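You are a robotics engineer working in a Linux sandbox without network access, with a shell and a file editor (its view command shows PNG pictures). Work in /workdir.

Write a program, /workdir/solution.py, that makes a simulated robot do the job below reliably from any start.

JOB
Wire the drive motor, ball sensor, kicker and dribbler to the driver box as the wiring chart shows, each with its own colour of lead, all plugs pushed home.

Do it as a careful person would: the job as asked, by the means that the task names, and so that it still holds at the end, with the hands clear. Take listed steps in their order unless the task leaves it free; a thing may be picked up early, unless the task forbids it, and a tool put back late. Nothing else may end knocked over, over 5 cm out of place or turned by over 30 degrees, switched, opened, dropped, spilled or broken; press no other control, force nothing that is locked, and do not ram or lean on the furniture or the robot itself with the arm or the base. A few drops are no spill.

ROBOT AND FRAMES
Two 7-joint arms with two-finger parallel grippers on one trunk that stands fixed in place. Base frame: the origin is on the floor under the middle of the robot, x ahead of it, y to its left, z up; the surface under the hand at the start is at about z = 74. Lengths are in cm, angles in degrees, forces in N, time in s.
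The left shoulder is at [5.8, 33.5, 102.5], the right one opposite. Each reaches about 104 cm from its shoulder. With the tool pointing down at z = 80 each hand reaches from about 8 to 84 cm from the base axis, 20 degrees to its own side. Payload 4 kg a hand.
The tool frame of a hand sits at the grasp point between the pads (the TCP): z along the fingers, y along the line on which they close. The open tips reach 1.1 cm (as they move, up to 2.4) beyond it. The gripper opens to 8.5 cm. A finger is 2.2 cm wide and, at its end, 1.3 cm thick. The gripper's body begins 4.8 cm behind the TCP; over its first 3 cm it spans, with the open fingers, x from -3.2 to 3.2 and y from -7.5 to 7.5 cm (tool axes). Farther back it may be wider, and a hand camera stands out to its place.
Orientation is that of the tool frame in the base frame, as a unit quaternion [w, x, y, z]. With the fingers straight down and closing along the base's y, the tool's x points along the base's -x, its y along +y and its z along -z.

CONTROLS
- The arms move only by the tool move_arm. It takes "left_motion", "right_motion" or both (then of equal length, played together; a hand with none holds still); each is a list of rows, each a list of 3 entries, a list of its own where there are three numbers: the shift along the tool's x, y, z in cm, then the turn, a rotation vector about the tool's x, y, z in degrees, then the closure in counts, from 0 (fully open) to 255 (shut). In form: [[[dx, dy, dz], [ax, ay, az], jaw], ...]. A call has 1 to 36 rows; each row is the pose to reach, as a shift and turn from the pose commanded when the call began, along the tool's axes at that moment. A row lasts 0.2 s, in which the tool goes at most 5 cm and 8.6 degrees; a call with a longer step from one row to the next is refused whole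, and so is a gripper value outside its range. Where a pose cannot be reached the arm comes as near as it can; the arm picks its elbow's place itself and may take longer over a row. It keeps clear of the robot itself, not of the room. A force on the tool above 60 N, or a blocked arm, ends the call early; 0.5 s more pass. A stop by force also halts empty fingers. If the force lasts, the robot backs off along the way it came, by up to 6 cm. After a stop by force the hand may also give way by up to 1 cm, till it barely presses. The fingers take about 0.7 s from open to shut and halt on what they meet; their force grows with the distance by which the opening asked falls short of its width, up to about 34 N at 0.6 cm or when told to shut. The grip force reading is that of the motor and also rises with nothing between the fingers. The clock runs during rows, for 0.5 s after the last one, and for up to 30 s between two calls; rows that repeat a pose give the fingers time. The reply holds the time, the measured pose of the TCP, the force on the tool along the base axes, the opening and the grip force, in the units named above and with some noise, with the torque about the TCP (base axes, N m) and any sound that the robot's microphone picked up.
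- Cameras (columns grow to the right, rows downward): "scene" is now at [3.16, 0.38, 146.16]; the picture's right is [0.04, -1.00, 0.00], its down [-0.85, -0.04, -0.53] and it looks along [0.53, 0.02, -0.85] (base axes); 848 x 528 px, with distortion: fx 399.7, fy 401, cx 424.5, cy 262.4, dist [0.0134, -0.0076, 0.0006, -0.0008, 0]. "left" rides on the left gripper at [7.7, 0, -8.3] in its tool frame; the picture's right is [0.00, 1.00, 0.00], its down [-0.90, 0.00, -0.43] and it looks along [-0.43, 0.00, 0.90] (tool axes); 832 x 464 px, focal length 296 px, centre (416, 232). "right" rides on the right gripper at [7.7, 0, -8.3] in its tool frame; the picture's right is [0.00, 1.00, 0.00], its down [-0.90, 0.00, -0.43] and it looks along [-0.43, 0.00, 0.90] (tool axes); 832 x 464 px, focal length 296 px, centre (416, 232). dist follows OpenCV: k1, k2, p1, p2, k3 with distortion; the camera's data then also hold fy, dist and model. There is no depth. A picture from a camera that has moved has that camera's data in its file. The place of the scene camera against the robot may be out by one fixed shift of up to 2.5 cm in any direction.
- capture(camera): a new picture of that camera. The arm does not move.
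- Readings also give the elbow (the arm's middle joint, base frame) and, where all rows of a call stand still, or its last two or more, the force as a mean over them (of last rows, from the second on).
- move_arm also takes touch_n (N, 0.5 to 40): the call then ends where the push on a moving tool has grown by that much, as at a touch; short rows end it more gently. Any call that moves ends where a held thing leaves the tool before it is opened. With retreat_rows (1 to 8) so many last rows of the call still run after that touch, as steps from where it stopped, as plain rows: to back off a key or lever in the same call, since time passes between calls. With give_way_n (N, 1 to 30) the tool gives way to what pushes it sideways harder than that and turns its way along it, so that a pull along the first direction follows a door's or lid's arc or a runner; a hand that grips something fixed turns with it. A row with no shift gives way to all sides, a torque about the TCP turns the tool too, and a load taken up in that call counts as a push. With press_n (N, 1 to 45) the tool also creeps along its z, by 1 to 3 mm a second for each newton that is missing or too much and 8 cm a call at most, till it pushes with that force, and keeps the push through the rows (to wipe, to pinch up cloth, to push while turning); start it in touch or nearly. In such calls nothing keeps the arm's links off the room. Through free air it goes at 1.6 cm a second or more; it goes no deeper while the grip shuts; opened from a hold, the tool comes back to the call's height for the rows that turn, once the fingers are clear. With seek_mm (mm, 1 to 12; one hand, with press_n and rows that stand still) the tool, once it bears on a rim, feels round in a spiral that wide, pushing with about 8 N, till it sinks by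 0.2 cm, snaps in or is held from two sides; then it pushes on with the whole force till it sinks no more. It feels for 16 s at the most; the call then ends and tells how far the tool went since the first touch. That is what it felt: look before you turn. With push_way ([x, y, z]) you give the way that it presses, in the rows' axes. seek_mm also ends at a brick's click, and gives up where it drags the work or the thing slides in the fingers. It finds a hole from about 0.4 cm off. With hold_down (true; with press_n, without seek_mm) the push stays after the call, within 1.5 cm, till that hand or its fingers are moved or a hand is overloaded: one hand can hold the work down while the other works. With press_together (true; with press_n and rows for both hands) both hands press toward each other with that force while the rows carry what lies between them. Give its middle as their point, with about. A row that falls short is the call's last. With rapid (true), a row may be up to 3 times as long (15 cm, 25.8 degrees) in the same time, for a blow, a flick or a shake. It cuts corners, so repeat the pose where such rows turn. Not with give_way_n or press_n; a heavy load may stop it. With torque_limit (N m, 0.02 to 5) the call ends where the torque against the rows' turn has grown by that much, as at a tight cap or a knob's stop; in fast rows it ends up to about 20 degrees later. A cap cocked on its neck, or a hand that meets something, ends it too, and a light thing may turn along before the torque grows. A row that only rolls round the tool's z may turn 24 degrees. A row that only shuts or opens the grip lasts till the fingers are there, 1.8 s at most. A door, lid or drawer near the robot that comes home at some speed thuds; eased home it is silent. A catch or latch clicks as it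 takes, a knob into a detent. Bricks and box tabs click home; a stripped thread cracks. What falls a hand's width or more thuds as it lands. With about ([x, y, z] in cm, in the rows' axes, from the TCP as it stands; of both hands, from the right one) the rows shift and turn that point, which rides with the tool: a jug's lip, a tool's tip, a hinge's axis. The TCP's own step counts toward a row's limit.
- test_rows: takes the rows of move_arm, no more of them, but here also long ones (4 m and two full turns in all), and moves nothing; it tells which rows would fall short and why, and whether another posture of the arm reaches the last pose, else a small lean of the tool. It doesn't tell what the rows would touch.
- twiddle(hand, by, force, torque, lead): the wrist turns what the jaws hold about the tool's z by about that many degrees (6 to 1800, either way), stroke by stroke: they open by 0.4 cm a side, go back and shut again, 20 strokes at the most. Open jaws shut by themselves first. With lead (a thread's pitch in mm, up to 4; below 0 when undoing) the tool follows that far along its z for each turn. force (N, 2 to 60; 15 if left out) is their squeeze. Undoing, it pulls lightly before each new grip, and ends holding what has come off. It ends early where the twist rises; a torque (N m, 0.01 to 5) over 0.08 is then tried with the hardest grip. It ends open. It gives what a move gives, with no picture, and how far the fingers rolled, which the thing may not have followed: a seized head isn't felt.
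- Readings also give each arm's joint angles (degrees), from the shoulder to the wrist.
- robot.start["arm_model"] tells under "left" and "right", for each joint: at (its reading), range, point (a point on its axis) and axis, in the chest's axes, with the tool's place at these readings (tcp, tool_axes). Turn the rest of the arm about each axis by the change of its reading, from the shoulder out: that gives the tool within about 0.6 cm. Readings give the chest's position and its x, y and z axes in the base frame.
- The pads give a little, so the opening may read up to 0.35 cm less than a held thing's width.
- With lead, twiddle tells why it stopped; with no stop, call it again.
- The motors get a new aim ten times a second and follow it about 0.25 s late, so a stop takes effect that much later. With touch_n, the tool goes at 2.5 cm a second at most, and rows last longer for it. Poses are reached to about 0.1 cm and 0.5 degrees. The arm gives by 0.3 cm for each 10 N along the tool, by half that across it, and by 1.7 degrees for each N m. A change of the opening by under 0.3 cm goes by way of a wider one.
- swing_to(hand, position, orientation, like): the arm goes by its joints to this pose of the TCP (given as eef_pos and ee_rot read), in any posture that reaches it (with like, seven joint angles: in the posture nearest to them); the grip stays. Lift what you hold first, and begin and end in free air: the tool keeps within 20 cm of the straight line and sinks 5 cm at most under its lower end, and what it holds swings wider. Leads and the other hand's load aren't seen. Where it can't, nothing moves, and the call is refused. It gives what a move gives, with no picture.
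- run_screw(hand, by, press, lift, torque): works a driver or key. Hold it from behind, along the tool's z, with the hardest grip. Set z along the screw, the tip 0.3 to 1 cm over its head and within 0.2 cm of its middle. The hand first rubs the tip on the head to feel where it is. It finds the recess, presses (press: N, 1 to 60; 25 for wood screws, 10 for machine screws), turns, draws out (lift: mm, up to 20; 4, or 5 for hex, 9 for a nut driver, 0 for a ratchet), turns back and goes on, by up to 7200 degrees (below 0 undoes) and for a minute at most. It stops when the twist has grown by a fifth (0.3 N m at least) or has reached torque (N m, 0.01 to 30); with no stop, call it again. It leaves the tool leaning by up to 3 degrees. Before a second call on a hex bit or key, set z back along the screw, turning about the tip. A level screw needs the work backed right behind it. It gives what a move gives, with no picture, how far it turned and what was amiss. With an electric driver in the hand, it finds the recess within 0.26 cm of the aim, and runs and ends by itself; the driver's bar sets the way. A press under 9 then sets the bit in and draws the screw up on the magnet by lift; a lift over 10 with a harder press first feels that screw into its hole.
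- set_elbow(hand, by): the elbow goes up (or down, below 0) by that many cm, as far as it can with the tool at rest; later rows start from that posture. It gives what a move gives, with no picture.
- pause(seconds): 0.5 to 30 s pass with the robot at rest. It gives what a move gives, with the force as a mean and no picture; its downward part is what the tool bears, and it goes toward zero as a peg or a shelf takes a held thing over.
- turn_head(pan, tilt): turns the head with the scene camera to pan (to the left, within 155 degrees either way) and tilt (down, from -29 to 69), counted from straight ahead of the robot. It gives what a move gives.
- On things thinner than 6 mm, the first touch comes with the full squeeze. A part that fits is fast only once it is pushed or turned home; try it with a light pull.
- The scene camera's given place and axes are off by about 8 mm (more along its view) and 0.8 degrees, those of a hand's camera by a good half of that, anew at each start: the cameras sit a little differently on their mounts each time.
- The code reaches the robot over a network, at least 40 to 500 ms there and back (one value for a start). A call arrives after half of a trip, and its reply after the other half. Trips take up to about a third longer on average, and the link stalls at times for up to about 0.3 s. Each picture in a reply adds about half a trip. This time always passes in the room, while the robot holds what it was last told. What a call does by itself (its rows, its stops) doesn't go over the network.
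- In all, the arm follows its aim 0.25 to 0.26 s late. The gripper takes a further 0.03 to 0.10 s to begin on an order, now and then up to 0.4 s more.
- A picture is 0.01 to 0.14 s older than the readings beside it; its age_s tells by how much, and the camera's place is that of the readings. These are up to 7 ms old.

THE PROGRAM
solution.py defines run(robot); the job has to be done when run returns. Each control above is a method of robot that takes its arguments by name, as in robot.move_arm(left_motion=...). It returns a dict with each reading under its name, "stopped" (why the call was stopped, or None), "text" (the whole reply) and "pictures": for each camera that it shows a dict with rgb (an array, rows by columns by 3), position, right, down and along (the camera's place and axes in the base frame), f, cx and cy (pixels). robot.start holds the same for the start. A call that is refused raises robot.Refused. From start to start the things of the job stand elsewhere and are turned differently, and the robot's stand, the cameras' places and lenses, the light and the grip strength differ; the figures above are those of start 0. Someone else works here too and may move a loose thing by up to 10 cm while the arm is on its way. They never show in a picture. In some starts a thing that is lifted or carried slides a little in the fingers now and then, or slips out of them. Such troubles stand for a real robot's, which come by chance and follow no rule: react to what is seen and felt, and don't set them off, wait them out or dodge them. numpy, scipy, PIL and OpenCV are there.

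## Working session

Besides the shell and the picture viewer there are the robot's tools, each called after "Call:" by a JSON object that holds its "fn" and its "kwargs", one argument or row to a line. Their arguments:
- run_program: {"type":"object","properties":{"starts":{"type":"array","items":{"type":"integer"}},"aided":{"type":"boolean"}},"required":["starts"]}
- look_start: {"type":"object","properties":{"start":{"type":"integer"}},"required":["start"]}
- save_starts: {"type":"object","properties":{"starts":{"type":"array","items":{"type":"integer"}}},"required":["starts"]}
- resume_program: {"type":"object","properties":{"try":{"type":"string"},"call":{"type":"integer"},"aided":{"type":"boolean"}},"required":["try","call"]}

Start 0 reads:
time: 0.0
left_eef_pos: [49.59, 22.28, 104.7]
left_ee_rot: [0.0, -0.001, 1.0, 0.0]
left_force: [0.9, 0.4, 0.8]
left_torque: [0.0, 0.04, 0.0]
left_finger_gap: 8.53
left_finger_force: 0.0
left_joint angles: [-25.1, 34.5, -68.9, 80.8, 32.0, 86.0, 137.7]
left_elbow: [26.33, 43.92, 137.46]
right_eef_pos: [49.05, -23.4, 105.27]
right_ee_rot: [0.0, 0.0, 1.0, 0.0]
right_force: [0.5, -0.1, -0.5]
right_torque: [-0.01, -0.03, 0.01]
right_finger_gap: 8.52
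right_finger_force: 0.2
right_joint angles: [-24.6, 29.4, -60.8, 81.6, 25.5, 83.6, 144.3]
right_elbow: [24.17, -42.16, 139.52]
chest position: [-0.01, 0.01, 102.46]
chest axes: [[1.0, 0.0004, 0.0], [-0.0004, 1.0, 0.0], [0.0, 0.0, 1.0]]
head pan, tilt: [2.5, 58.0]
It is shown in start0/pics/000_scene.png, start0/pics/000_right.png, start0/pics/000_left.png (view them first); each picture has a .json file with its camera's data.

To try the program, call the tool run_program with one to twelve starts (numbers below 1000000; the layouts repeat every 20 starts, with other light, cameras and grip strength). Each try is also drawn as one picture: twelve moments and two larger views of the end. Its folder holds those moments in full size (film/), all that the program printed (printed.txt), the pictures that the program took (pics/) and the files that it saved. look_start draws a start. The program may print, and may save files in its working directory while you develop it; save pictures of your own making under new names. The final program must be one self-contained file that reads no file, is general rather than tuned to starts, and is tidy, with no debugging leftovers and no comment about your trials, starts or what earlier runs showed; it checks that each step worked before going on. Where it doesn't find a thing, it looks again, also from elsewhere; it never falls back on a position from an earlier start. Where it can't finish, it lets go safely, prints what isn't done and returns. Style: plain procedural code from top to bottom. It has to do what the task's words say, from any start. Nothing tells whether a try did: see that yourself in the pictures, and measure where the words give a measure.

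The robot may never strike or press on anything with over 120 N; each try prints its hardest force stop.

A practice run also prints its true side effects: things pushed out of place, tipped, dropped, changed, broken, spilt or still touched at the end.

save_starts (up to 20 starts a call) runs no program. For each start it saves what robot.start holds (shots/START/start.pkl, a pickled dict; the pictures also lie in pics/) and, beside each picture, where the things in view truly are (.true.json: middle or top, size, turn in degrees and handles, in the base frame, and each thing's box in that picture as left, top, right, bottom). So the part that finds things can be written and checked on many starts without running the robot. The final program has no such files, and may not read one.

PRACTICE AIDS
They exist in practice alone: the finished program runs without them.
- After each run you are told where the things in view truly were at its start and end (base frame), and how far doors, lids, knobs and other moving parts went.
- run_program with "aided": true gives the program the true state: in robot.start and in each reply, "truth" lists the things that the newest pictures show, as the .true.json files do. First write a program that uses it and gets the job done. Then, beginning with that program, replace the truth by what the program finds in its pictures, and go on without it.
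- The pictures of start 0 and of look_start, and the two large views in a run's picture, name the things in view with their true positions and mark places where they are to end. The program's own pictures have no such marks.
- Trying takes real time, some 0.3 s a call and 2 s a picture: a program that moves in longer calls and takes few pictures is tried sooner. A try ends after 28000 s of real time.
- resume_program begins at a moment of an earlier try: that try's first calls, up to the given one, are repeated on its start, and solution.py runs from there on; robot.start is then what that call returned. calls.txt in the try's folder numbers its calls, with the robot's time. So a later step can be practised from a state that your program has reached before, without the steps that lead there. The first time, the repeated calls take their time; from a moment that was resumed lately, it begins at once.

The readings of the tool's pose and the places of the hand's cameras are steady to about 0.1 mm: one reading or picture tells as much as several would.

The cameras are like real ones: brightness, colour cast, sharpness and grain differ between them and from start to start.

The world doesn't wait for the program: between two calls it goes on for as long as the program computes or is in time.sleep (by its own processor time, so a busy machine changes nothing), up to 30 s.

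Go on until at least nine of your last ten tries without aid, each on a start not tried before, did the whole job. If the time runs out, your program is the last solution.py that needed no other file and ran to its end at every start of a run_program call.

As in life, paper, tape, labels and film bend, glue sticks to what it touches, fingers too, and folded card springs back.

```bash
cd /workdir; ls -laR . | head -50; cat start0/pics/*.json; nproc; free -g; python3 -c "import cv2, scipy, numpy; print(cv2.__version__, scipy.__version__, numpy.__version__)"; python3 --version; pip list 2>/dev/null
```

```text
.:
total 16
drwxr-xr-x  4 agent agent 4096 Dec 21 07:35 .
drwxr-xr-x 22 root  root  4096 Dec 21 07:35 ..
drwxr-xr-x  2 agent agent 4096 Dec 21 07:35 pics
drwxr-xr-x  3 agent agent 4096 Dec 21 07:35 start0

./pics:
total 8
drwxr-xr-x 2 agent agent 4096 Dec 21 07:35 .
drwxr-xr-x 4 agent agent 4096 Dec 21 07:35 ..

./start0:
total 12
drwxr-xr-x 3 agent agent 4096 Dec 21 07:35 .
drwxr-xr-x 4 agent agent 4096 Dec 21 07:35 ..
drwxr-xr-x 2 agent agent 4096 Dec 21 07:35 pics

./start0/pics:
total 1420
drwxr-xr-x 2 agent agent   4096 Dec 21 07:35 .
drwxr-xr-x 3 agent agent   4096 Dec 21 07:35 ..
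-rw-r--r-- 1 agent agent    193 Jan  1  1970 000_left.json
-rw-r--r-- 1 agent agent 466380 Jan  1  1970 000_left.png
-rw-r--r-- 1 agent agent    192 Jan  1  1970 000_right.json
-rw-r--r-- 1 agent agent 448837 Jan  1  1970 000_right.png
-rw-r--r-- 1 agent agent    273 Jan  1  1970 000_scene.json
-rw-r--r-- 1 agent agent 515222 Jan  1  1970 000_scene.png
{"position": [41.83, 22.36, 112.99], "right": [-0.0009, 1.0, -0.0012], "down": [0.903, 0.0013, 0.4296], "along": [0.4296, -0.0008, -0.903], "f": 295.6, "cx": 416.0, "cy": 232.0, "age_s": 0.099}{"position": [41.38, -23.51, 113.48], "right": [0.0, 1.0, -0.0012], "down": [0.9028, 0.0005, 0.4299], "along": [0.4299, -0.0011, -0.9028], "f": 295.6, "cx": 416.0, "cy": 232.0, "age_s": 0.112}{"position": [3.16, 0.38, 146.16], "right": [0.0433, -0.9991, 0.0], "down": [-0.8473, -0.0367, -0.5298], "along": [0.5293, 0.0229, -0.8481], "f": 399.7, "cx": 424.5, "cy": 262.4, "fy": 401.0, "dist": [0.0134, -0.0076, 0.0006, -0.0008, 0], "model": "radial", "age_s": 0.097}2
               total        used        free      shared  buff/cache   available
Mem:               3           0           3           0           0           3
Swap:              0           0           0
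4.12.0 1.16.1 2.3.5
Python 3.13.15
```

View /workdir/start0/pics/000_scene.png

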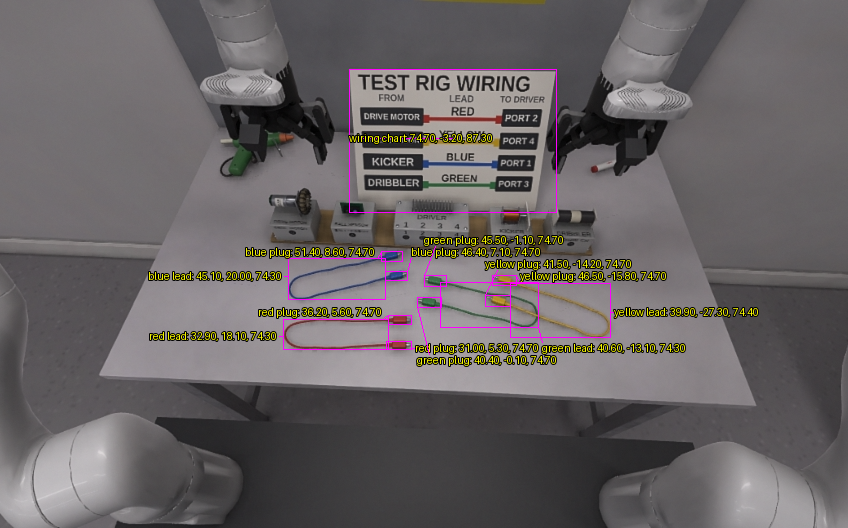

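View /workdir/start0/pics/000_right.png

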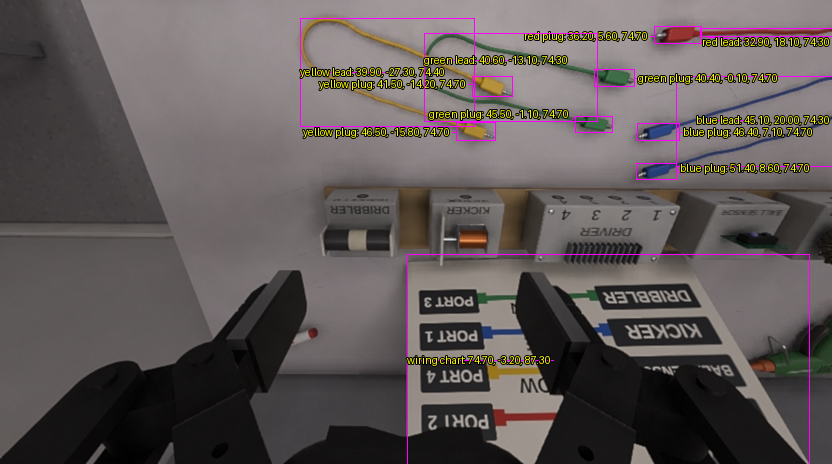

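View /workdir/start0/pics/000_left.png

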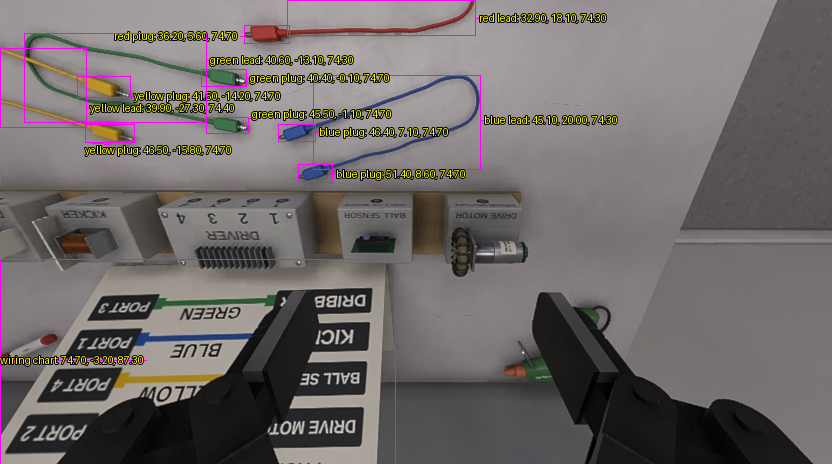

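Call:
{"fn": "save_starts", "kwargs": {
  "starts": [0,1,2,3,4,5,6,7,8,9,10,11,12,13,14,15,16,17,18,19]
}}

```text
shots/0: start.pkl, pics/000_scene.true.json, pics/000_right.true.json, pics/000_left.true.json
shots/1: start.pkl, pics/000_scene.true.json, pics/000_right.true.json, pics/000_left.true.json
shots/2: start.pkl, pics/000_scene.true.json, pics/000_right.true.json, pics/000_left.true.json
shots/3: start.pkl, pics/000_scene.true.json, pics/000_right.true.json, pics/000_left.true.json
shots/4: start.pkl, pics/000_scene.true.json, pics/000_right.true.json, pics/000_left.true.json
shots/5: start.pkl, pics/000_scene.true.json, pics/000_right.true.json, pics/000_left.true.json
shots/6: start.pkl, pics/000_scene.true.json, pics/000_right.true.json, pics/000_left.true.json
shots/7: start.pkl, pics/000_scene.true.json, pics/000_right.true.json, pics/000_left.true.json
shots/8: start.pkl, pics/000_scene.true.json, pics/000_right.true.json, pics/000_left.true.json
shots/9: start.pkl, pics/000_scene.true.json, pics/000_right.true.json, pics/000_left.true.json
shots/10: start.pkl, pics/000_scene.true.json, pics/000_right.true.json, pics/000_left.true.json
shots/11: start.pkl, pics/000_scene.true.json, pics/000_right.true.json, pics/000_left.true.json
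shots/12: start.pkl, pics/000_scene.true.json, pics/000_right.true.json, pics/000_left.true.json
shots/13: start.pkl, pics/000_scene.true.json, pics/000_right.true.json, pics/000_left.true.json
shots/14: start.pkl, pics/000_scene.true.json, pics/000_right.true.json, pics/000_left.true.json
shots/15: start.pkl, pics/000_scene.true.json, pics/000_right.true.json, pics/000_left.true.json
shots/16: start.pkl, pics/000_scene.true.json, pics/000_right.true.json, pics/000_left.true.json
shots/17: start.pkl, pics/000_scene.true.json, pics/000_right.true.json, pics/000_left.true.json
shots/18: start.pkl, pics/000_scene.true.json, pics/000_right.true.json, pics/000_left.true.json
shots/19: start.pkl, pics/000_scene.true.json, pics/000_right.true.json, pics/000_left.true.json
```

```bash
cd /workdir; ls -R shots/0; cat shots/0/pics/000_scene.true.json; echo; python3 -c "
import pickle
d=pickle.load(open('shots/0/start.pkl','rb'))
for k,v in d.items():
    if k=='pictures':
        for c,p in v.items():
            print(c,{a:(b if a!='rgb' else b.shape) for a,b in p.items()})
    else: print(k,':',repr(v))
"
```

```text
shots/0:
pics
start.pkl

shots/0/pics:
000_left.json
000_left.png
000_left.true.json
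000_right.json
000_right.png
000_right.true.json
000_scene.json
000_scene.png
000_scene.true.json
{"time_s": 0.0, "things": [{"name": "red lead", "centre": [32.9, 18.1, 74.3], "corners": [[31.1, 27.0, 74.2], [30.9, 7.5, 74.7], [36.1, 7.7, 74.7], [33.9, 27.4, 74.2]], "top_z": 74.7, "box": [283, 319, 388, 349]}, {"name": "red plug", "centre": [31.0, 5.3, 74.7], "size": [1.4, 1.4, 4.8], "yaw": 102.0, "tilt": 90, "foot_top_z": [74.0, 75.4], "box": [386, 341, 411, 349]}, {"name": "red plug", "centre": [36.2, 5.6, 74.7], "size": [1.4, 1.4, 4.8], "yaw": 50.0, "tilt": 90, "foot_top_z": [74.0, 75.4], "box": [388, 315, 411, 324]}, {"name": "yellow lead", "centre": [39.9, -27.3, 74.4], "corners": [[35.2, -34.7, 74.2], [38.9, -36.1, 74.2], [45.8, -18.1, 74.7], [40.7, -16.5, 74.8]], "top_z": 74.8, "box": [510, 283, 610, 337]}, {"name": "yellow plug", "centre": [41.5, -14.2, 74.7], "size": [1.4, 1.4, 5.2], "yaw": -110.0, "tilt": 88, "foot_top_z": [74.0, 75.5], "box": [485, 295, 510, 306]}, {"name": "yellow plug", "centre": [46.5, -15.8, 74.7], "size": [1.4, 1.4, 5.2], "yaw": 178.0, "tilt": 90, "foot_top_z": [74.0, 75.4], "box": [492, 275, 516, 285]}, {"name": "blue lead", "centre": [45.1, 20.0, 74.3], "corners": [[40.6, 28.0, 74.2], [45.8, 9.2, 74.7], [50.7, 10.7, 74.7], [44.3, 28.9, 74.2]], "top_z": 74.7, "box": [288, 258, 385, 299]}, {"name": "blue plug", "centre": [46.4, 7.1, 74.7], "size": [1.4, 1.4, 4.8], "yaw": -179.0, "tilt": 90, "foot_top_z": [74.0, 75.4], "box": [385, 271, 407, 280]}, {"name": "blue plug", "centre": [51.4, 8.6, 74.7], "size": [1.4, 1.4, 4.8], "yaw": 164.0, "tilt": 90, "foot_top_z": [74.0, 75.4], "box": [381, 251, 402, 261]}, {"name": "green lead", "centre": [40.6, -13.1, 74.3], "corners": [[36.8, -21.0, 74.2], [41.0, -21.8, 74.2], [45.1, -3.3, 74.7], [40.0, -2.2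, 74.7]], "top_z": 74.7, "box": [440, 282, 538, 327]}, {"name": "green plug", "centre": [40.4, -0.1, 74.7], "size": [1.4, 1.4, 4.8], "yaw": 121.0, "tilt": 90, "foot_top_z": [74.0, 75.4], "box": [417, 297, 441, 307]}, {"name": "green plug", "centre": [45.5, -1.1, 74.7], "size": [1.4, 1.4, 4.8], "yaw": 90.0, "tilt": 90, "foot_top_z": [74.0, 75.4], "box": [424, 275, 446, 286]}, {"name": "wiring chart", "centre": [74.7, -3.2, 87.3], "size": [42.0, 19.3, 26.5], "yaw": -88.0, "tilt": 0, "foot_top_z": [74.0, 100.5], "box": [349, 69, 556, 212]}]}
stopped : None
text : 'time: 0.0\nleft_eef_pos: [49.59, 22.28, 104.7]\nleft_ee_rot: [0.0, -0.001, 1.0, 0.0]\nleft_force: [0.9, 0.4, 0.8]\nleft_torque: [0.0, 0.04, 0.0]\nleft_finger_gap: 8.53\nleft_finger_force: 0.0\nleft_joint angles: [-25.1, 34.5, -68.9, 80.8, 32.0, 86.0, 137.7]\nleft_elbow: [26.33, 43.92, 137.46]\nright_eef_pos: [49.05, -23.4, 105.27]\nright_ee_rot: [0.0, 0.0, 1.0, 0.0]\nright_force: [0.5, -0.1, -0.5]\nright_torque: [-0.01, -0.03, 0.01]\nright_finger_gap: 8.52\nright_finger_force: 0.2\nright_joint angles: [-24.6, 29.4, -60.8, 81.6, 25.5, 83.6, 144.3]\nright_elbow: [24.17, -42.16, 139.52]\nchest position: [-0.01, 0.01, 102.46]\nchest axes: [[1.0, 0.0004, 0.0], [-0.0004, 1.0, 0.0], [0.0, 0.0, 1.0]]\nhead pan, tilt: [2.5, 58.0]'
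time : 0.0
left_eef_pos : [49.59, 22.28, 104.7]
left_ee_rot : [0.0, -0.001, 1.0, 0.0]
left_force : [0.9, 0.4, 0.8]
left_torque : [0.0, 0.04, 0.0]
left_finger_gap : 8.53
left_finger_force : 0.0
left_joint angles : [-25.1, 34.5, -68.9, 80.8, 32.0, 86.0, 137.7]
left_elbow : [26.33, 43.92, 137.46]
right_eef_pos : [49.05, -23.4, 105.27]
right_ee_rot : [0.0, 0.0, 1.0, 0.0]
right_force : [0.5, -0.1, -0.5]
right_torque : [-0.01, -0.03, 0.01]
right_finger_gap : 8.52
right_finger_force : 0.2
right_joint angles : [-24.6, 29.4, -60.8, 81.6, 25.5, 83.6, 144.3]
right_elbow : [24.17, -42.16, 139.52]
chest position : [-0.01, 0.01, 102.46]
chest axes : [[1.0, 0.0004, 0.0], [-0.0004, 1.0, 0.0], [0.0, 0.0, 1.0]]
head pan, tilt : [2.5, 58.0]
scene {'position': array([  3.16,   0.38, 146.16]), 'right': array([ 0.0433, -0.9991,  0.    ]), 'down': array([-0.8473, -0.0367, -0.5298]), 'along': array([ 0.5293,  0.0229, -0.8481]), 'f': 399.7, 'cx': 424.5, 'cy': 262.4, 'fy': 401.0, 'dist': array([ 0.0134, -0.0076,  0.0006, -0.0008,  0.    ]), 'model': 'radial', 'age_s': 0.097, 'rgb': (528, 848, 3)}
right {'position': array([ 41.38, -23.51, 113.48]), 'right': array([ 0.    ,  1.    , -0.0012]), 'down': array([9.028e-01, 5.000e-04, 4.299e-01]), 'along': array([ 0.4299, -0.0011, -0.9028]), 'f': 295.6, 'cx': 416.0, 'cy': 232.0, 'age_s': 0.112, 'rgb': (464, 832, 3)}
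left {'position': array([ 41.83,  22.36, 112.99]), 'right': array([-9.0e-04,  1.0e+00, -1.2e-03]), 'down': array([0.903 , 0.0013, 0.4296]), 'along': array([ 4.296e-01, -8.000e-04, -9.030e-01]), 'f': 295.6, 'cx': 416.0, 'cy': 232.0, 'age_s': 0.099, 'rgb': (464, 832, 3)}
arm_model : {'left': {'at': [-25.15, 34.51, -68.92, 80.77, 32.01, 86.02, 137.71], 'range': [[-175.0, 175.0], [-126.0, 126.0], [-175.0, 175.0], [2.0, 145.0], [-175.0, 175.0], [-117.0, 117.0], [-175.0, 175.0]], 'point': [[6.0, 33.0, -12.84], [5.77, 33.49, 0.0], [16.29, 39.13, 17.34], [26.73, 43.78, 35.01], [41.78, 29.38, 33.91], [49.59, 22.26, 33.18], [49.59, 22.25, 16.43]], 'axis': [[0.0, 0.0, -1.0], [-0.4249, 0.9052, 0.0], [0.5129, 0.2408, 0.824], [0.5432, 0.6523, -0.5287], [0.7385, -0.6708, -0.0689], [0.6724, 0.7402, 0.0002], [0.0005, -0.0001, -1.0]], 'slides': [False, False, False, False, False, False, False], 'tcp': [49.59, 22.25, 2.23], 'tool_axes': [[-1.0, -0.0007, -0.0005], [-0.0007, 1.0, -0.0001], [0.0005, -0.0001, -1.0]]}, 'right': {'at': [-24.6, 29.4, -60.77, 81.61, 25.53, 83.62, 144.3], 'range': [[-175.0, 175.0], [-126.0, 126.0], [-175.0, 175.0], [2.0, 145.0], [-175.0, 175.0], [-117.0, 117.0], [-175.0, 175.0]], 'point': [[6.0, -33.0, -12.84], [5.78, -33.49, 0.0], [14.9, -38.37, 18.33], [23.98, -42.18, 36.93], [40.49, -29.61, 34.91], [49.03, -23.45, 33.74], [49.04, -23.43, 17.0]], 'axis': [[0.0, 0.0, 1.0], [0.4162, 0.9093, 0.0], [-0.4463, 0.2043, -0.8712], [-0.488, 0.7605, 0.4284], [-0.8072, -0.58, 0.1101], [-0.5835, 0.8121, 0.0], [-0.0008, -0.0006, 1.0]], 'slides': [False, False, False, False, False, False, False], 'tcp': [49.05, -23.42, 2.79], 'tool_axes': [[-1.0, 0.0, -0.0008], [0.0, 1.0, 0.0006], [0.0008, 0.0006, -1.0]]}}
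```

```bash
cd /workdir; mkdir -p v; python3 -c "
from PIL import Image
import numpy as np
for g in range(5):
    W=Image.new('RGB',(2*1000,2*700))
    for i in range(4):
        s=g*4+i
        im=Image.open(f'shots/{s}/pics/000_scene.png').crop((174,40,674,390)).resize((1000,700),Image.LANCZOS)
        W.paste(im,((i%2)*1000,(i//2)*700))
    W.save(f'v/g{g}.png')
"
```

```text
(no output)
```

View /workdir/v/g0.png

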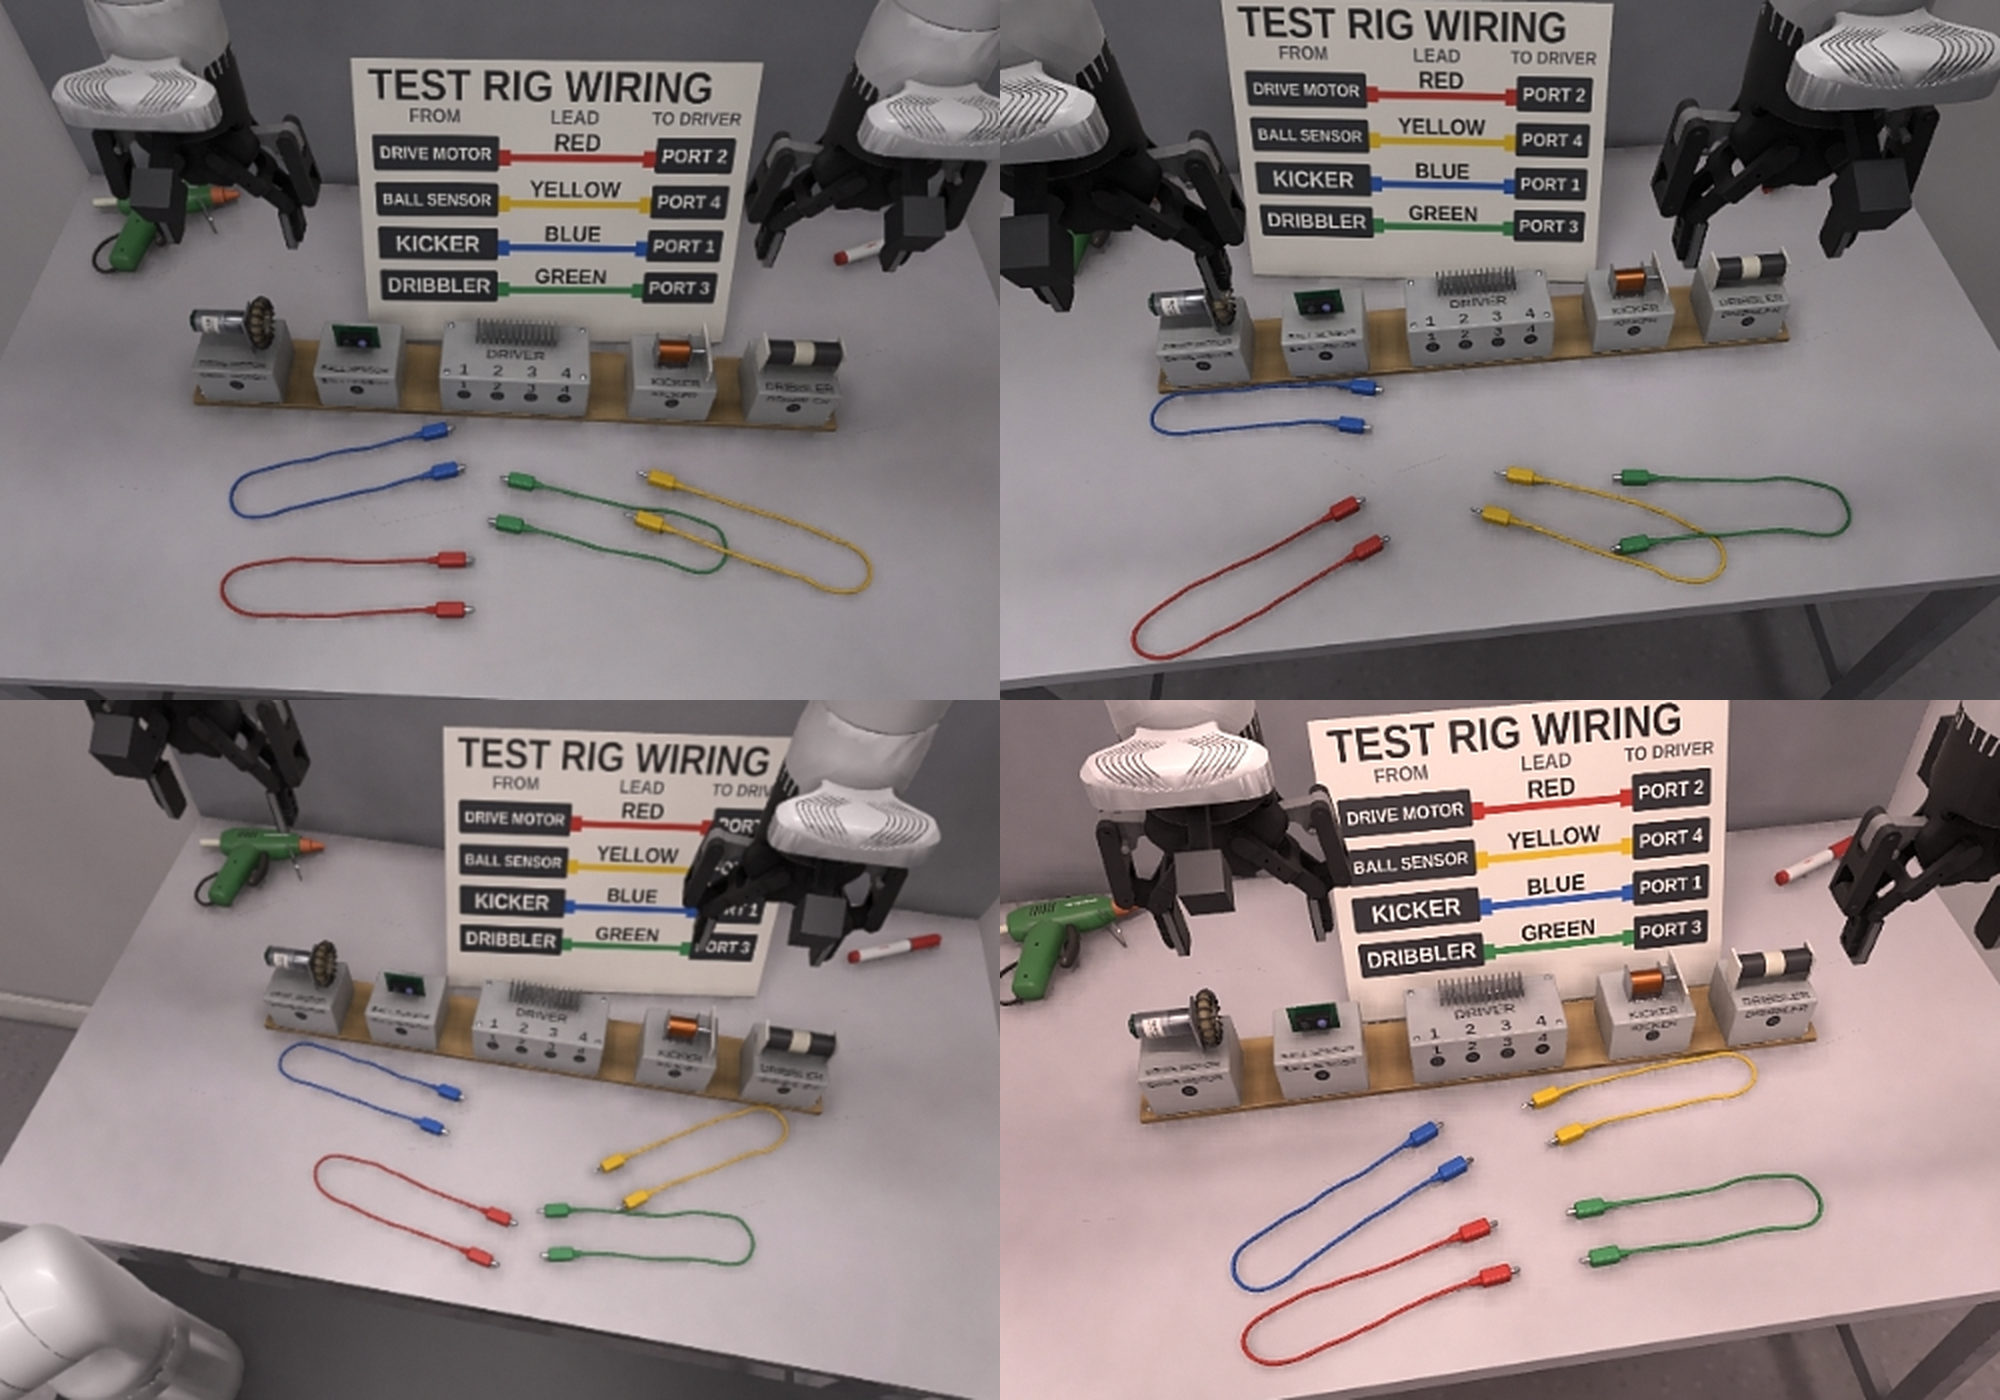

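View /workdir/v/g1.png

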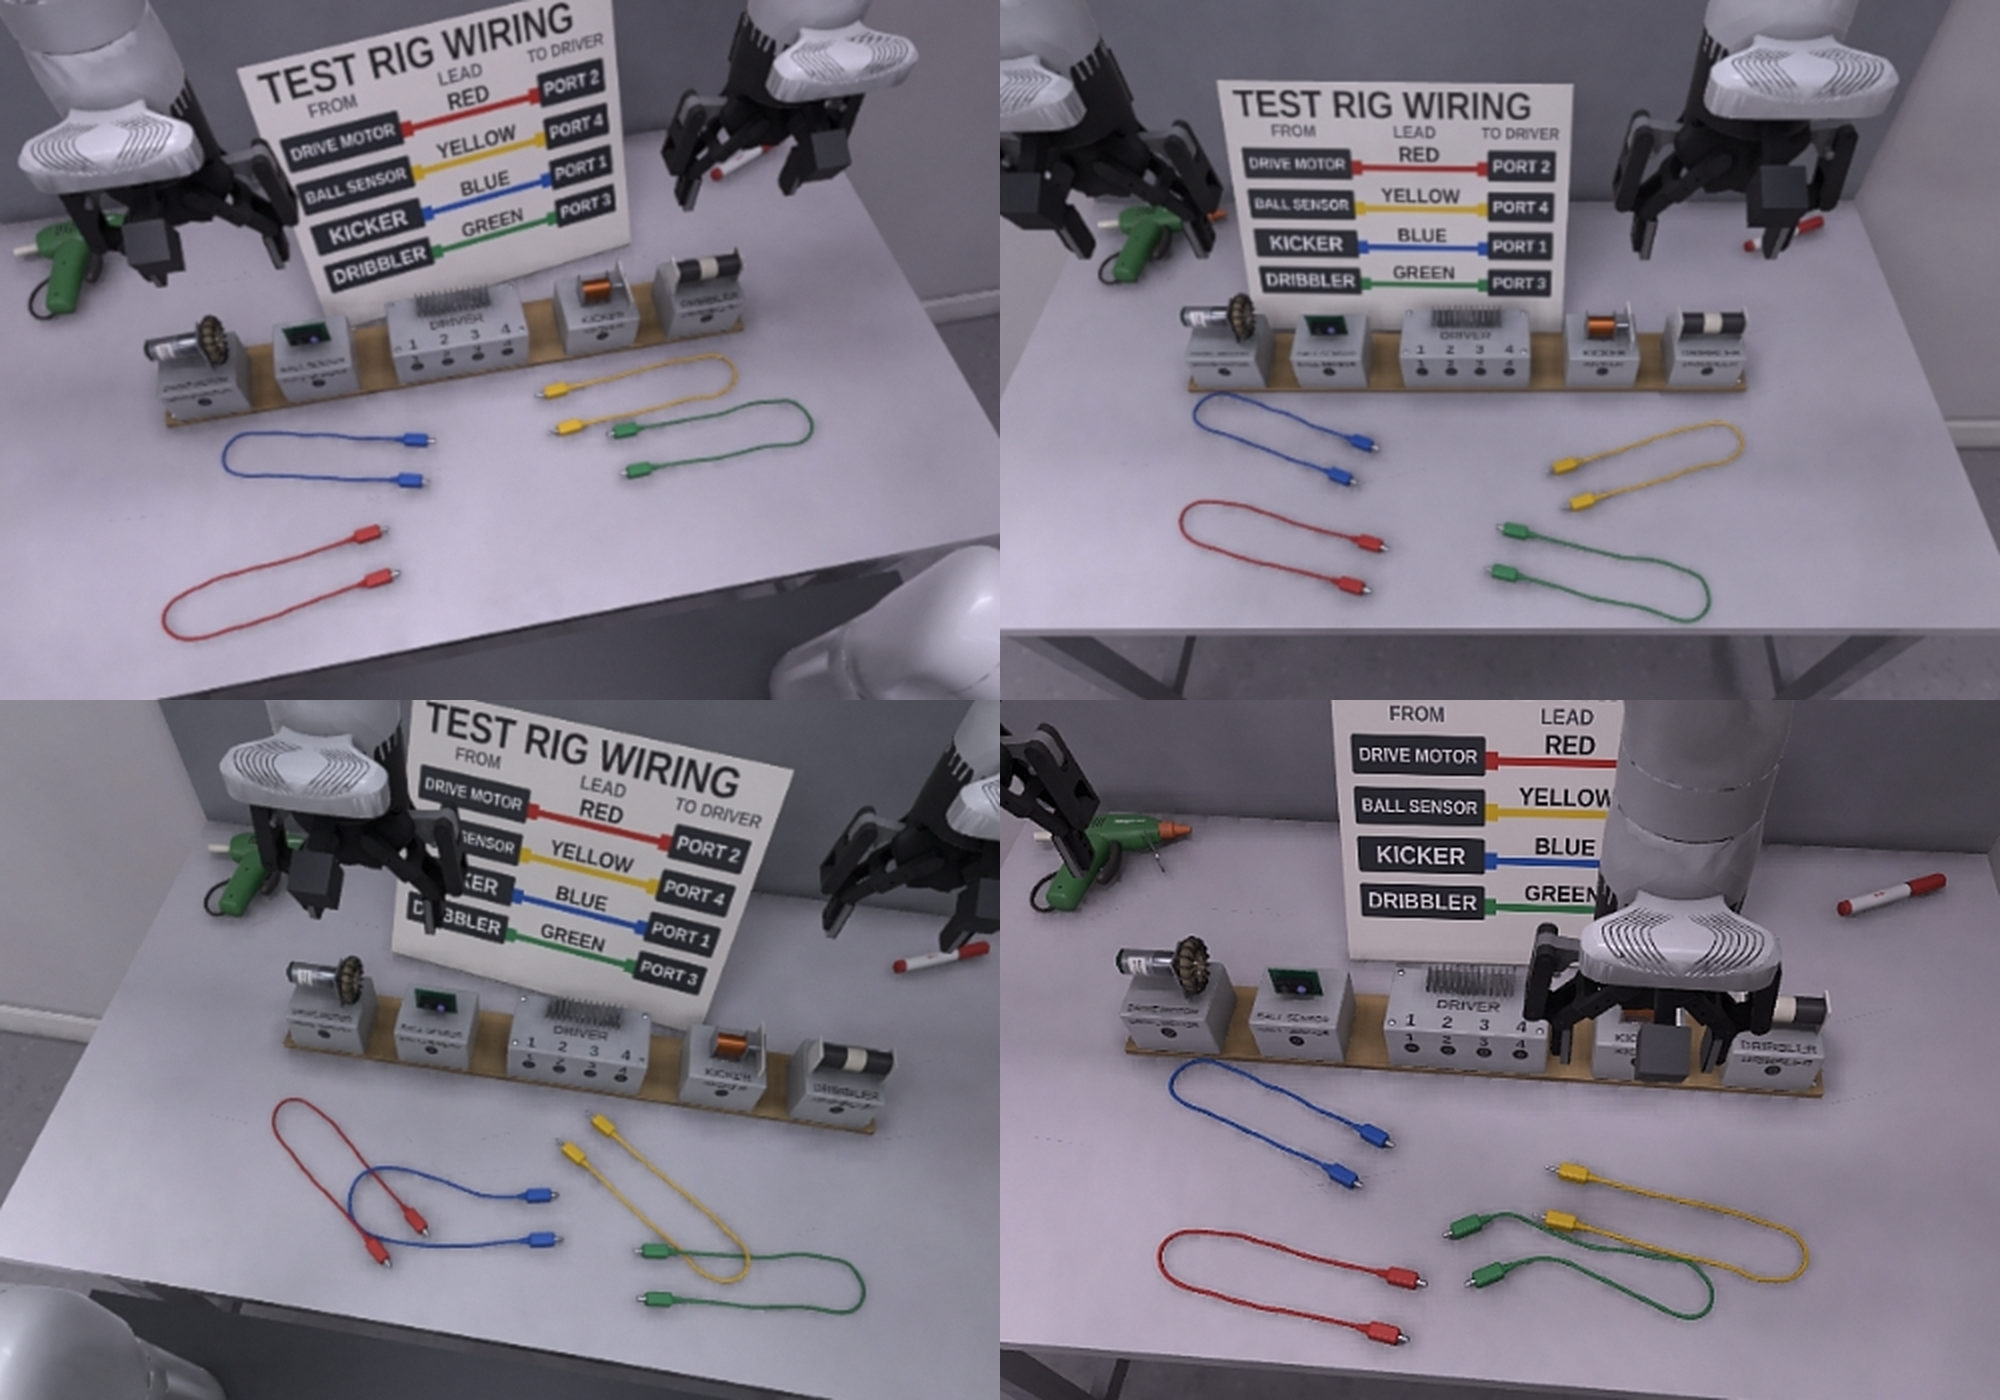

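```bash
cd /workdir; python3 -c "
from PIL import Image
import numpy as np
W=Image.new('RGB',(3*660,4*462))
for i in range(12):
    s=8+i
    im=Image.open(f'shots/{s}/pics/000_scene.png').crop((174,40,674,390)).resize((660,462),Image.LANCZOS)
    W.paste(im,((i%3)*660,(i//3)*462))
W.save(f'v/g2.png')
"
python3 -c "
import json,pickle
for s in range(20):
    d=pickle.load(open(f'shots/{s}/start.pkl','rb'))
    t={}
    for c in ['scene','left','right']:
        for th in json.load(open(f'shots/{s}/pics/000_{c}.true.json'))['things']:
            t[(th['name'],tuple(th['centre']))]=th
    print(s,d['left_eef_pos'],d['right_eef_pos'],d['chest position'],d['head pan, tilt'],d['pictures']['scene']['position'],d['pictures']['scene']['f'],d['pictures']['left']['f'],d['pictures']['right']['f'])
    print('    ',[(k[0][:3],k[1]) for k,v in t.items() if 'plug' in k[0]])
    print('    ',[(k[0],k[1],v.get('yaw'),v.get('foot_top_z')) for k,v in t.items() if 'plug' not in k[0] and 'lead' not in k[0]])
"
```

```text
0 [49.59, 22.28, 104.7] [49.05, -23.4, 105.27] [-0.01, 0.01, 102.46] [2.5, 58.0] [  3.16   0.38 146.16] 399.7 295.6 295.6
     [('red', (31.0, 5.3, 74.7)), ('red', (36.2, 5.6, 74.7)), ('yel', (41.5, -14.2, 74.7)), ('yel', (46.5, -15.8, 74.7)), ('blu', (46.4, 7.1, 74.7)), ('blu', (51.4, 8.6, 74.7)), ('gre', (40.4, -0.1, 74.7)), ('gre', (45.5, -1.1, 74.7))]
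     [('wiring chart', (74.7, -3.2, 87.3), -88.0, [74.0, 100.5])]
1 [42.43, 17.66, 110.86] [41.08, -20.72, 111.84] [0.0, -0.01, 102.48] [-6.0, 55.2] [  3.55  -0.97 146.6 ] 412.6 295.6 295.6
     [('red', (42.1, 8.4, 74.7)), ('red', (46.8, 10.6, 74.7)), ('yel', (44.4, -4.3, 74.7)), ('yel', (48.7, -7.2, 74.7)), ('blu', (57.1, 9.8, 74.7)), ('blu', (62.1, 8.5, 74.7)), ('gre', (39.6, -17.5, 74.7)), ('gre', (47.3, -19.2, 74.7))]
     []
2 [44.76, 30.86, 111.0] [44.1, -12.99, 105.47] [-0.0, 0.01, 102.47] [10.6, 62.8] [  2.22   1.46 145.46] 337.3 295.6 295.6
     [('red', (23.3, 7.1, 74.7)), ('red', (28.4, 5.9, 74.7)), ('yel', (33.2, -9.2, 74.7)), ('yel', (37.3, -6.1, 74.7)), ('blu', (38.4, 16.0, 74.7)), ('blu', (43.4, 14.9, 74.7)), ('gre', (25.2, -1.7, 74.7)), ('gre', (30.3, -0.6, 74.7))]
     [('wiring chart', (72.6, -0.7, 87.3), -82.0, [74.0, 100.5])]
3 [53.77, 7.74, 105.8] [44.65, -36.27, 107.0] [0.0, -0.0, 102.48] [-8.8, 54.1] [  3.68  -1.42 146.79] 441.4 295.6 295.6
     [('red', (41.1, -7.0, 74.7)), ('red', (46.0, -5.8, 74.7)), ('yel', (55.4, -16.5, 74.7)), ('yel', (60.4, -15.0, 74.7)), ('blu', (53.1, -4.6, 74.7)), ('blu', (57.8, -2.2, 74.7)), ('gre', (41.5, -17.1, 74.7)), ('gre', (46.7, -16.9, 74.7))]
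     []
4 [43.9, 13.66, 104.77] [45.25, -30.11, 102.79] [0.01, 0.01, 102.5] [-10.2, 62.6] [  2.27  -1.4  145.49] 342.9 295.6 295.6
     [('red', (25.7, 8.1, 74.7)), ('red', (30.8, 8.8, 74.7)), ('yel', (39.5, -15.7, 74.7)), ('yel', (44.7, -15.2, 74.7)), ('blu', (36.3, 3.4, 74.7)), ('blu', (41.3, 2.1, 74.7)), ('gre', (32.6, -22.4, 74.7)), ('gre', (37.8, -22.3, 74.7))]
     [('wiring chart', (71.7, -8.5, 87.3), -80.0, [74.0, 100.5])]
5 [46.37, 28.33, 109.78] [43.6, -14.61, 112.19] [-0.0, -0.0, 102.47] [0.5, 57.4] [3.2700e+00 8.0000e-02 1.4625e+02] 355.0 295.6 295.6
     [('red', (32.4, 16.8, 74.7)), ('red', (37.3, 15.3, 74.7)), ('yel', (42.5, -8.6, 74.7)), ('yel', (47.4, -6.8, 74.7)), ('blu', (46.0, 19.7, 74.7)), ('blu', (50.8, 17.6, 74.7)), ('gre', (33.8, 0.2, 74.7)), ('gre', (38.8, -1.1, 74.7))]
     [('wiring chart', (79.0, 13.2, 87.3), -91.0, [74.0, 100.5])]
6 [42.29, 18.06, 106.43] [49.27, -22.92, 104.81] [-0.01, 0.0, 102.48] [9.1, 62.8] [  2.26   1.26 145.47] 349.4 295.6 295.6
     [('red', (25.0, 18.0, 74.7)), ('red', (29.1, 14.8, 74.7)), ('yel', (40.3, -1.1, 74.7)), ('yel', (44.5, -4.2, 74.7)), ('blu', (29.2, 0.9, 74.7)), ('blu', (34.3, 2.0, 74.7)), ('gre', (24.9, -12.0, 74.7)), ('gre', (30.1, -11.3, 74.7))]
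     [('wiring chart', (72.5, 4.3, 87.3), -99.0, [74.0, 100.5])]
7 [48.24, 40.06, 105.3] [37.42, -3.89, 101.79] [-0.0, 0.0, 102.46] [4.6, 59.2] [  2.94   0.69 145.98] 429.5 295.6 295.6
     [('red', (26.1, 14.3, 74.7)), ('red', (31.2, 13.5, 74.7)), ('yel', (37.9, -0.1, 74.7)), ('yel', (43.0, -1.1, 74.7)), ('blu', (41.0, 20.6, 74.7)), ('blu', (45.7, 18.3, 74.7)), ('gre', (32.1, 5.8, 74.7)), ('gre', (36.7, 8.3, 74.7))]
     []
8 [41.16, 20.49, 107.67] [41.54, -19.69, 107.98] [-0.02, 0.0, 102.47] [6.4, 62.6] [  2.34   0.89 145.49] 333.3 295.6 295.6
     [('red', (26.5, 13.2, 74.7)), ('red', (31.4, 14.8, 74.7)), ('yel', (42.4, -18.0, 74.7)), ('yel', (47.6, -17.7, 74.7)), ('blu', (43.9, -2.4, 74.7)), ('blu', (48.1, 0.7, 74.7)), ('gre', (30.8, -10.5, 74.7)), ('gre', (35.1, -13.3, 74.7))]
     [('wiring chart', (74.5, 2.8, 87.3), -92.0, [74.0, 100.5])]
9 [46.89, 27.46, 107.27] [44.33, -12.2, 109.9] [0.02, 0.0, 102.49] [4.4, 65.7] [  1.82   0.58 145.07] 321.8 295.6 295.6
     [('red', (27.3, 6.5, 74.7)), ('red', (32.4, 7.6, 74.7)), ('yel', (42.5, -3.4, 74.7)), ('yel', (47.2, -1.0, 74.7)), ('blu', (47.6, 23.8, 74.7)), ('blu', (52.2, 21.3, 74.7)), ('gre', (41.7, -12.6, 74.7)), ('gre', (46.9, -12.1, 74.7))]
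     [('wiring chart', (80.8, 12.7, 87.3), -90.0, [74.0, 100.5])]
10 [41.37, 20.09, 112.54] [43.41, -15.16, 109.64] [-0.01, -0.01, 102.47] [-2.1, 59.6] [  2.9   -0.32 145.92] 386.7 295.6 295.6
     [('red', (30.3, 13.8, 74.7)), ('red', (35.4, 12.9, 74.7)), ('yel', (47.5, -2.7, 74.7)), ('yel', (52.6, -3.6, 74.7)), ('blu', (39.3, 5.0, 74.7)), ('blu', (44.4, 4.0, 74.7)), ('gre', (33.1, -1.4, 74.7)), ('gre', (38.2, -2.7, 74.7))]
     []
11 [52.07, 15.55, 103.47] [42.68, -33.68, 111.2] [-0.01, 0.02, 102.48] [-3.9, 54.4] [  3.71  -0.63 146.73] 403.2 295.6 295.6
     [('red', (37.5, 1.7, 74.7)), ('red', (42.3, -0.3, 74.7)), ('yel', (52.1, -11.6, 74.7)), ('yel', (57.3, -10.8, 74.7)), ('blu', (53.0, 1.8, 74.7)), ('blu', (58.1, 1.0, 74.7)), ('gre', (37.0, -22.7, 74.7)), ('gre', (41.5, -20.1, 74.7))]
     []
12 [43.85, 13.88, 112.52] [49.68, -22.1, 105.35] [0.01, 0.03, 102.48] [-4.0, 60.4] [  2.75  -0.58 145.81] 387.1 295.6 295.6
     [('red', (27.3, 12.3, 74.7)), ('red', (32.4, 11.3, 74.7)), ('yel', (45.3, -16.2, 74.7)), ('yel', (49.5, -19.3, 74.7)), ('blu', (41.7, -5.1, 74.7)), ('blu', (46.9, -4.1, 74.7)), ('gre', (28.6, -17.3, 74.7)), ('gre', (33.7, -18.0, 74.7))]
     [('wiring chart', (77.3, -10.0, 87.3), -98.0, [74.0, 100.5])]
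13 [48.26, 24.97, 103.6] [51.27, -18.02, 103.95] [-0.0, 0.01, 102.47] [20.5, 57.6] [  2.68   3.09 146.23] 415.7 295.6 295.6
     [('red', (22.1, 16.6, 74.7)), ('red', (27.3, 17.2, 74.7)), ('yel', (42.6, -11.3, 74.7)), ('yel', (47.4, -9.5, 74.7)), ('blu', (37.7, 4.0, 74.7)), ('blu', (42.4, 6.2, 74.7)), ('gre', (28.2, 7.4, 74.7)), ('gre', (33.3, 6.6, 74.7))]
     [('wiring chart', (71.4, 6.5, 87.3), -82.0, [74.0, 100.5])]
14 [37.44, 3.76, 104.08] [43.64, -32.36, 106.2] [-0.01, -0.01, 102.48] [-12.3, 66.7] [  1.49  -1.55 144.94] 421.4 295.6 295.6
     [('red', (25.5, -0.8, 74.7)), ('red', (30.7, -1.1, 74.7)), ('yel', (40.3, -24.3, 74.7)), ('yel', (44.9, -26.7, 74.7)), ('blu', (43.3, -14.2, 74.7)), ('blu', (48.4, -13.4, 74.7)), ('gre', (33.5, -15.0, 74.7)), ('gre', (38.3, -13.0, 74.7))]
     [('wiring chart', (74.3, -22.3, 87.3), -93.0, [74.0, 100.5])]
15 [43.36, 15.32, 112.37] [48.67, -24.25, 105.03] [-0.01, 0.0, 102.48] [5.8, 62.4] [  2.39   0.81 145.52] 410.1 295.6 295.6
     [('red', (27.2, -4.8, 74.7)), ('red', (32.1, -3.1, 74.7)), ('yel', (39.0, -19.6, 74.7)), ('yel', (43.4, -16.9, 74.7)), ('blu', (38.8, 5.0, 74.7)), ('blu', (44.0, 4.6, 74.7)), ('gre', (32.0, -13.8, 74.7)), ('gre', (36.9, -12.2, 74.7))]
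     [('wiring chart', (79.6, -10.1, 87.3), -86.0, [74.0, 100.5])]
16 [42.51, 17.57, 108.58] [43.38, -15.24, 111.02] [-0.0, -0.01, 102.46] [-11.8, 64.5] [  1.89  -1.57 145.23] 430.6 295.6 295.6
     [('red', (22.5, 12.1, 74.7)), ('red', (27.2, 11.0, 74.7)), ('yel', (39.0, -10.9, 74.7)), ('yel', (43.0, -7.7, 74.7)), ('blu', (34.6, 7.5, 74.7)), ('blu', (39.4, 9.2, 74.7)), ('gre', (24.9, -10.5, 74.7)), ('gre', (30.0, -11.8, 74.7))]
     [('wiring chart', (72.4, 4.4, 87.3), -80.0, [74.0, 100.5])]
17 [43.5, 14.91, 109.33] [42.73, -17.02, 106.83] [-0.0, 0.01, 102.47] [-7.7, 63.3] [  2.2   -1.05 145.4 ] 390.8 295.6 295.6
     [('red', (30.3, 8.2, 74.7)), ('red', (34.5, 5.2, 74.7)), ('yel', (44.5, -15.3, 74.7)), ('yel', (49.6, -14.1, 74.7)), ('blu', (49.1, 12.0, 74.7)), ('blu', (52.7, 15.4, 74.7)), ('gre', (30.7, -8.5, 74.7)), ('gre', (35.7, -6.9, 74.7))]
     [('wiring chart', (75.8, 12.5, 87.3), -88.0, [74.0, 100.5])]
18 [52.05, 15.59, 103.14] [48.11, -25.29, 105.56] [0.0, 0.01, 102.49] [-7.7, 54.0] [  3.71  -1.26 146.8 ] 419.2 295.6 295.6
     [('red', (40.7, 10.2, 74.7)), ('red', (45.1, 7.2, 74.7)), ('yel', (52.0, -22.6, 74.7)), ('yel', (57.2, -22.1, 74.7)), ('blu', (44.6, -4.5, 74.7)), ('blu', (49.6, -5.8, 74.7)), ('gre', (40.1, -23.8, 74.7)), ('gre', (45.1, -22.3, 74.7))]
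     []
19 [49.2, 23.06, 103.59] [50.69, -19.63, 104.94] [-0.0, 0.01, 102.48] [6.7, 67.8] [  1.4    0.83 144.8 ] 321.2 295.6 295.6
     [('red', (37.4, 14.0, 74.7)), ('red', (42.6, 14.4, 74.7)), ('yel', (47.2, -15.1, 74.7)), ('yel', (51.4, -18.1, 74.7)), ('blu', (47.9, 0.4, 74.7)), ('blu', (52.8, -1.2, 74.7)), ('gre', (36.2, 4.9, 74.7)), ('gre', (41.4, 4.5, 74.7))]
     [('wiring chart', (80.4, 8.2, 87.3), -92.0, [74.0, 100.5])]
```

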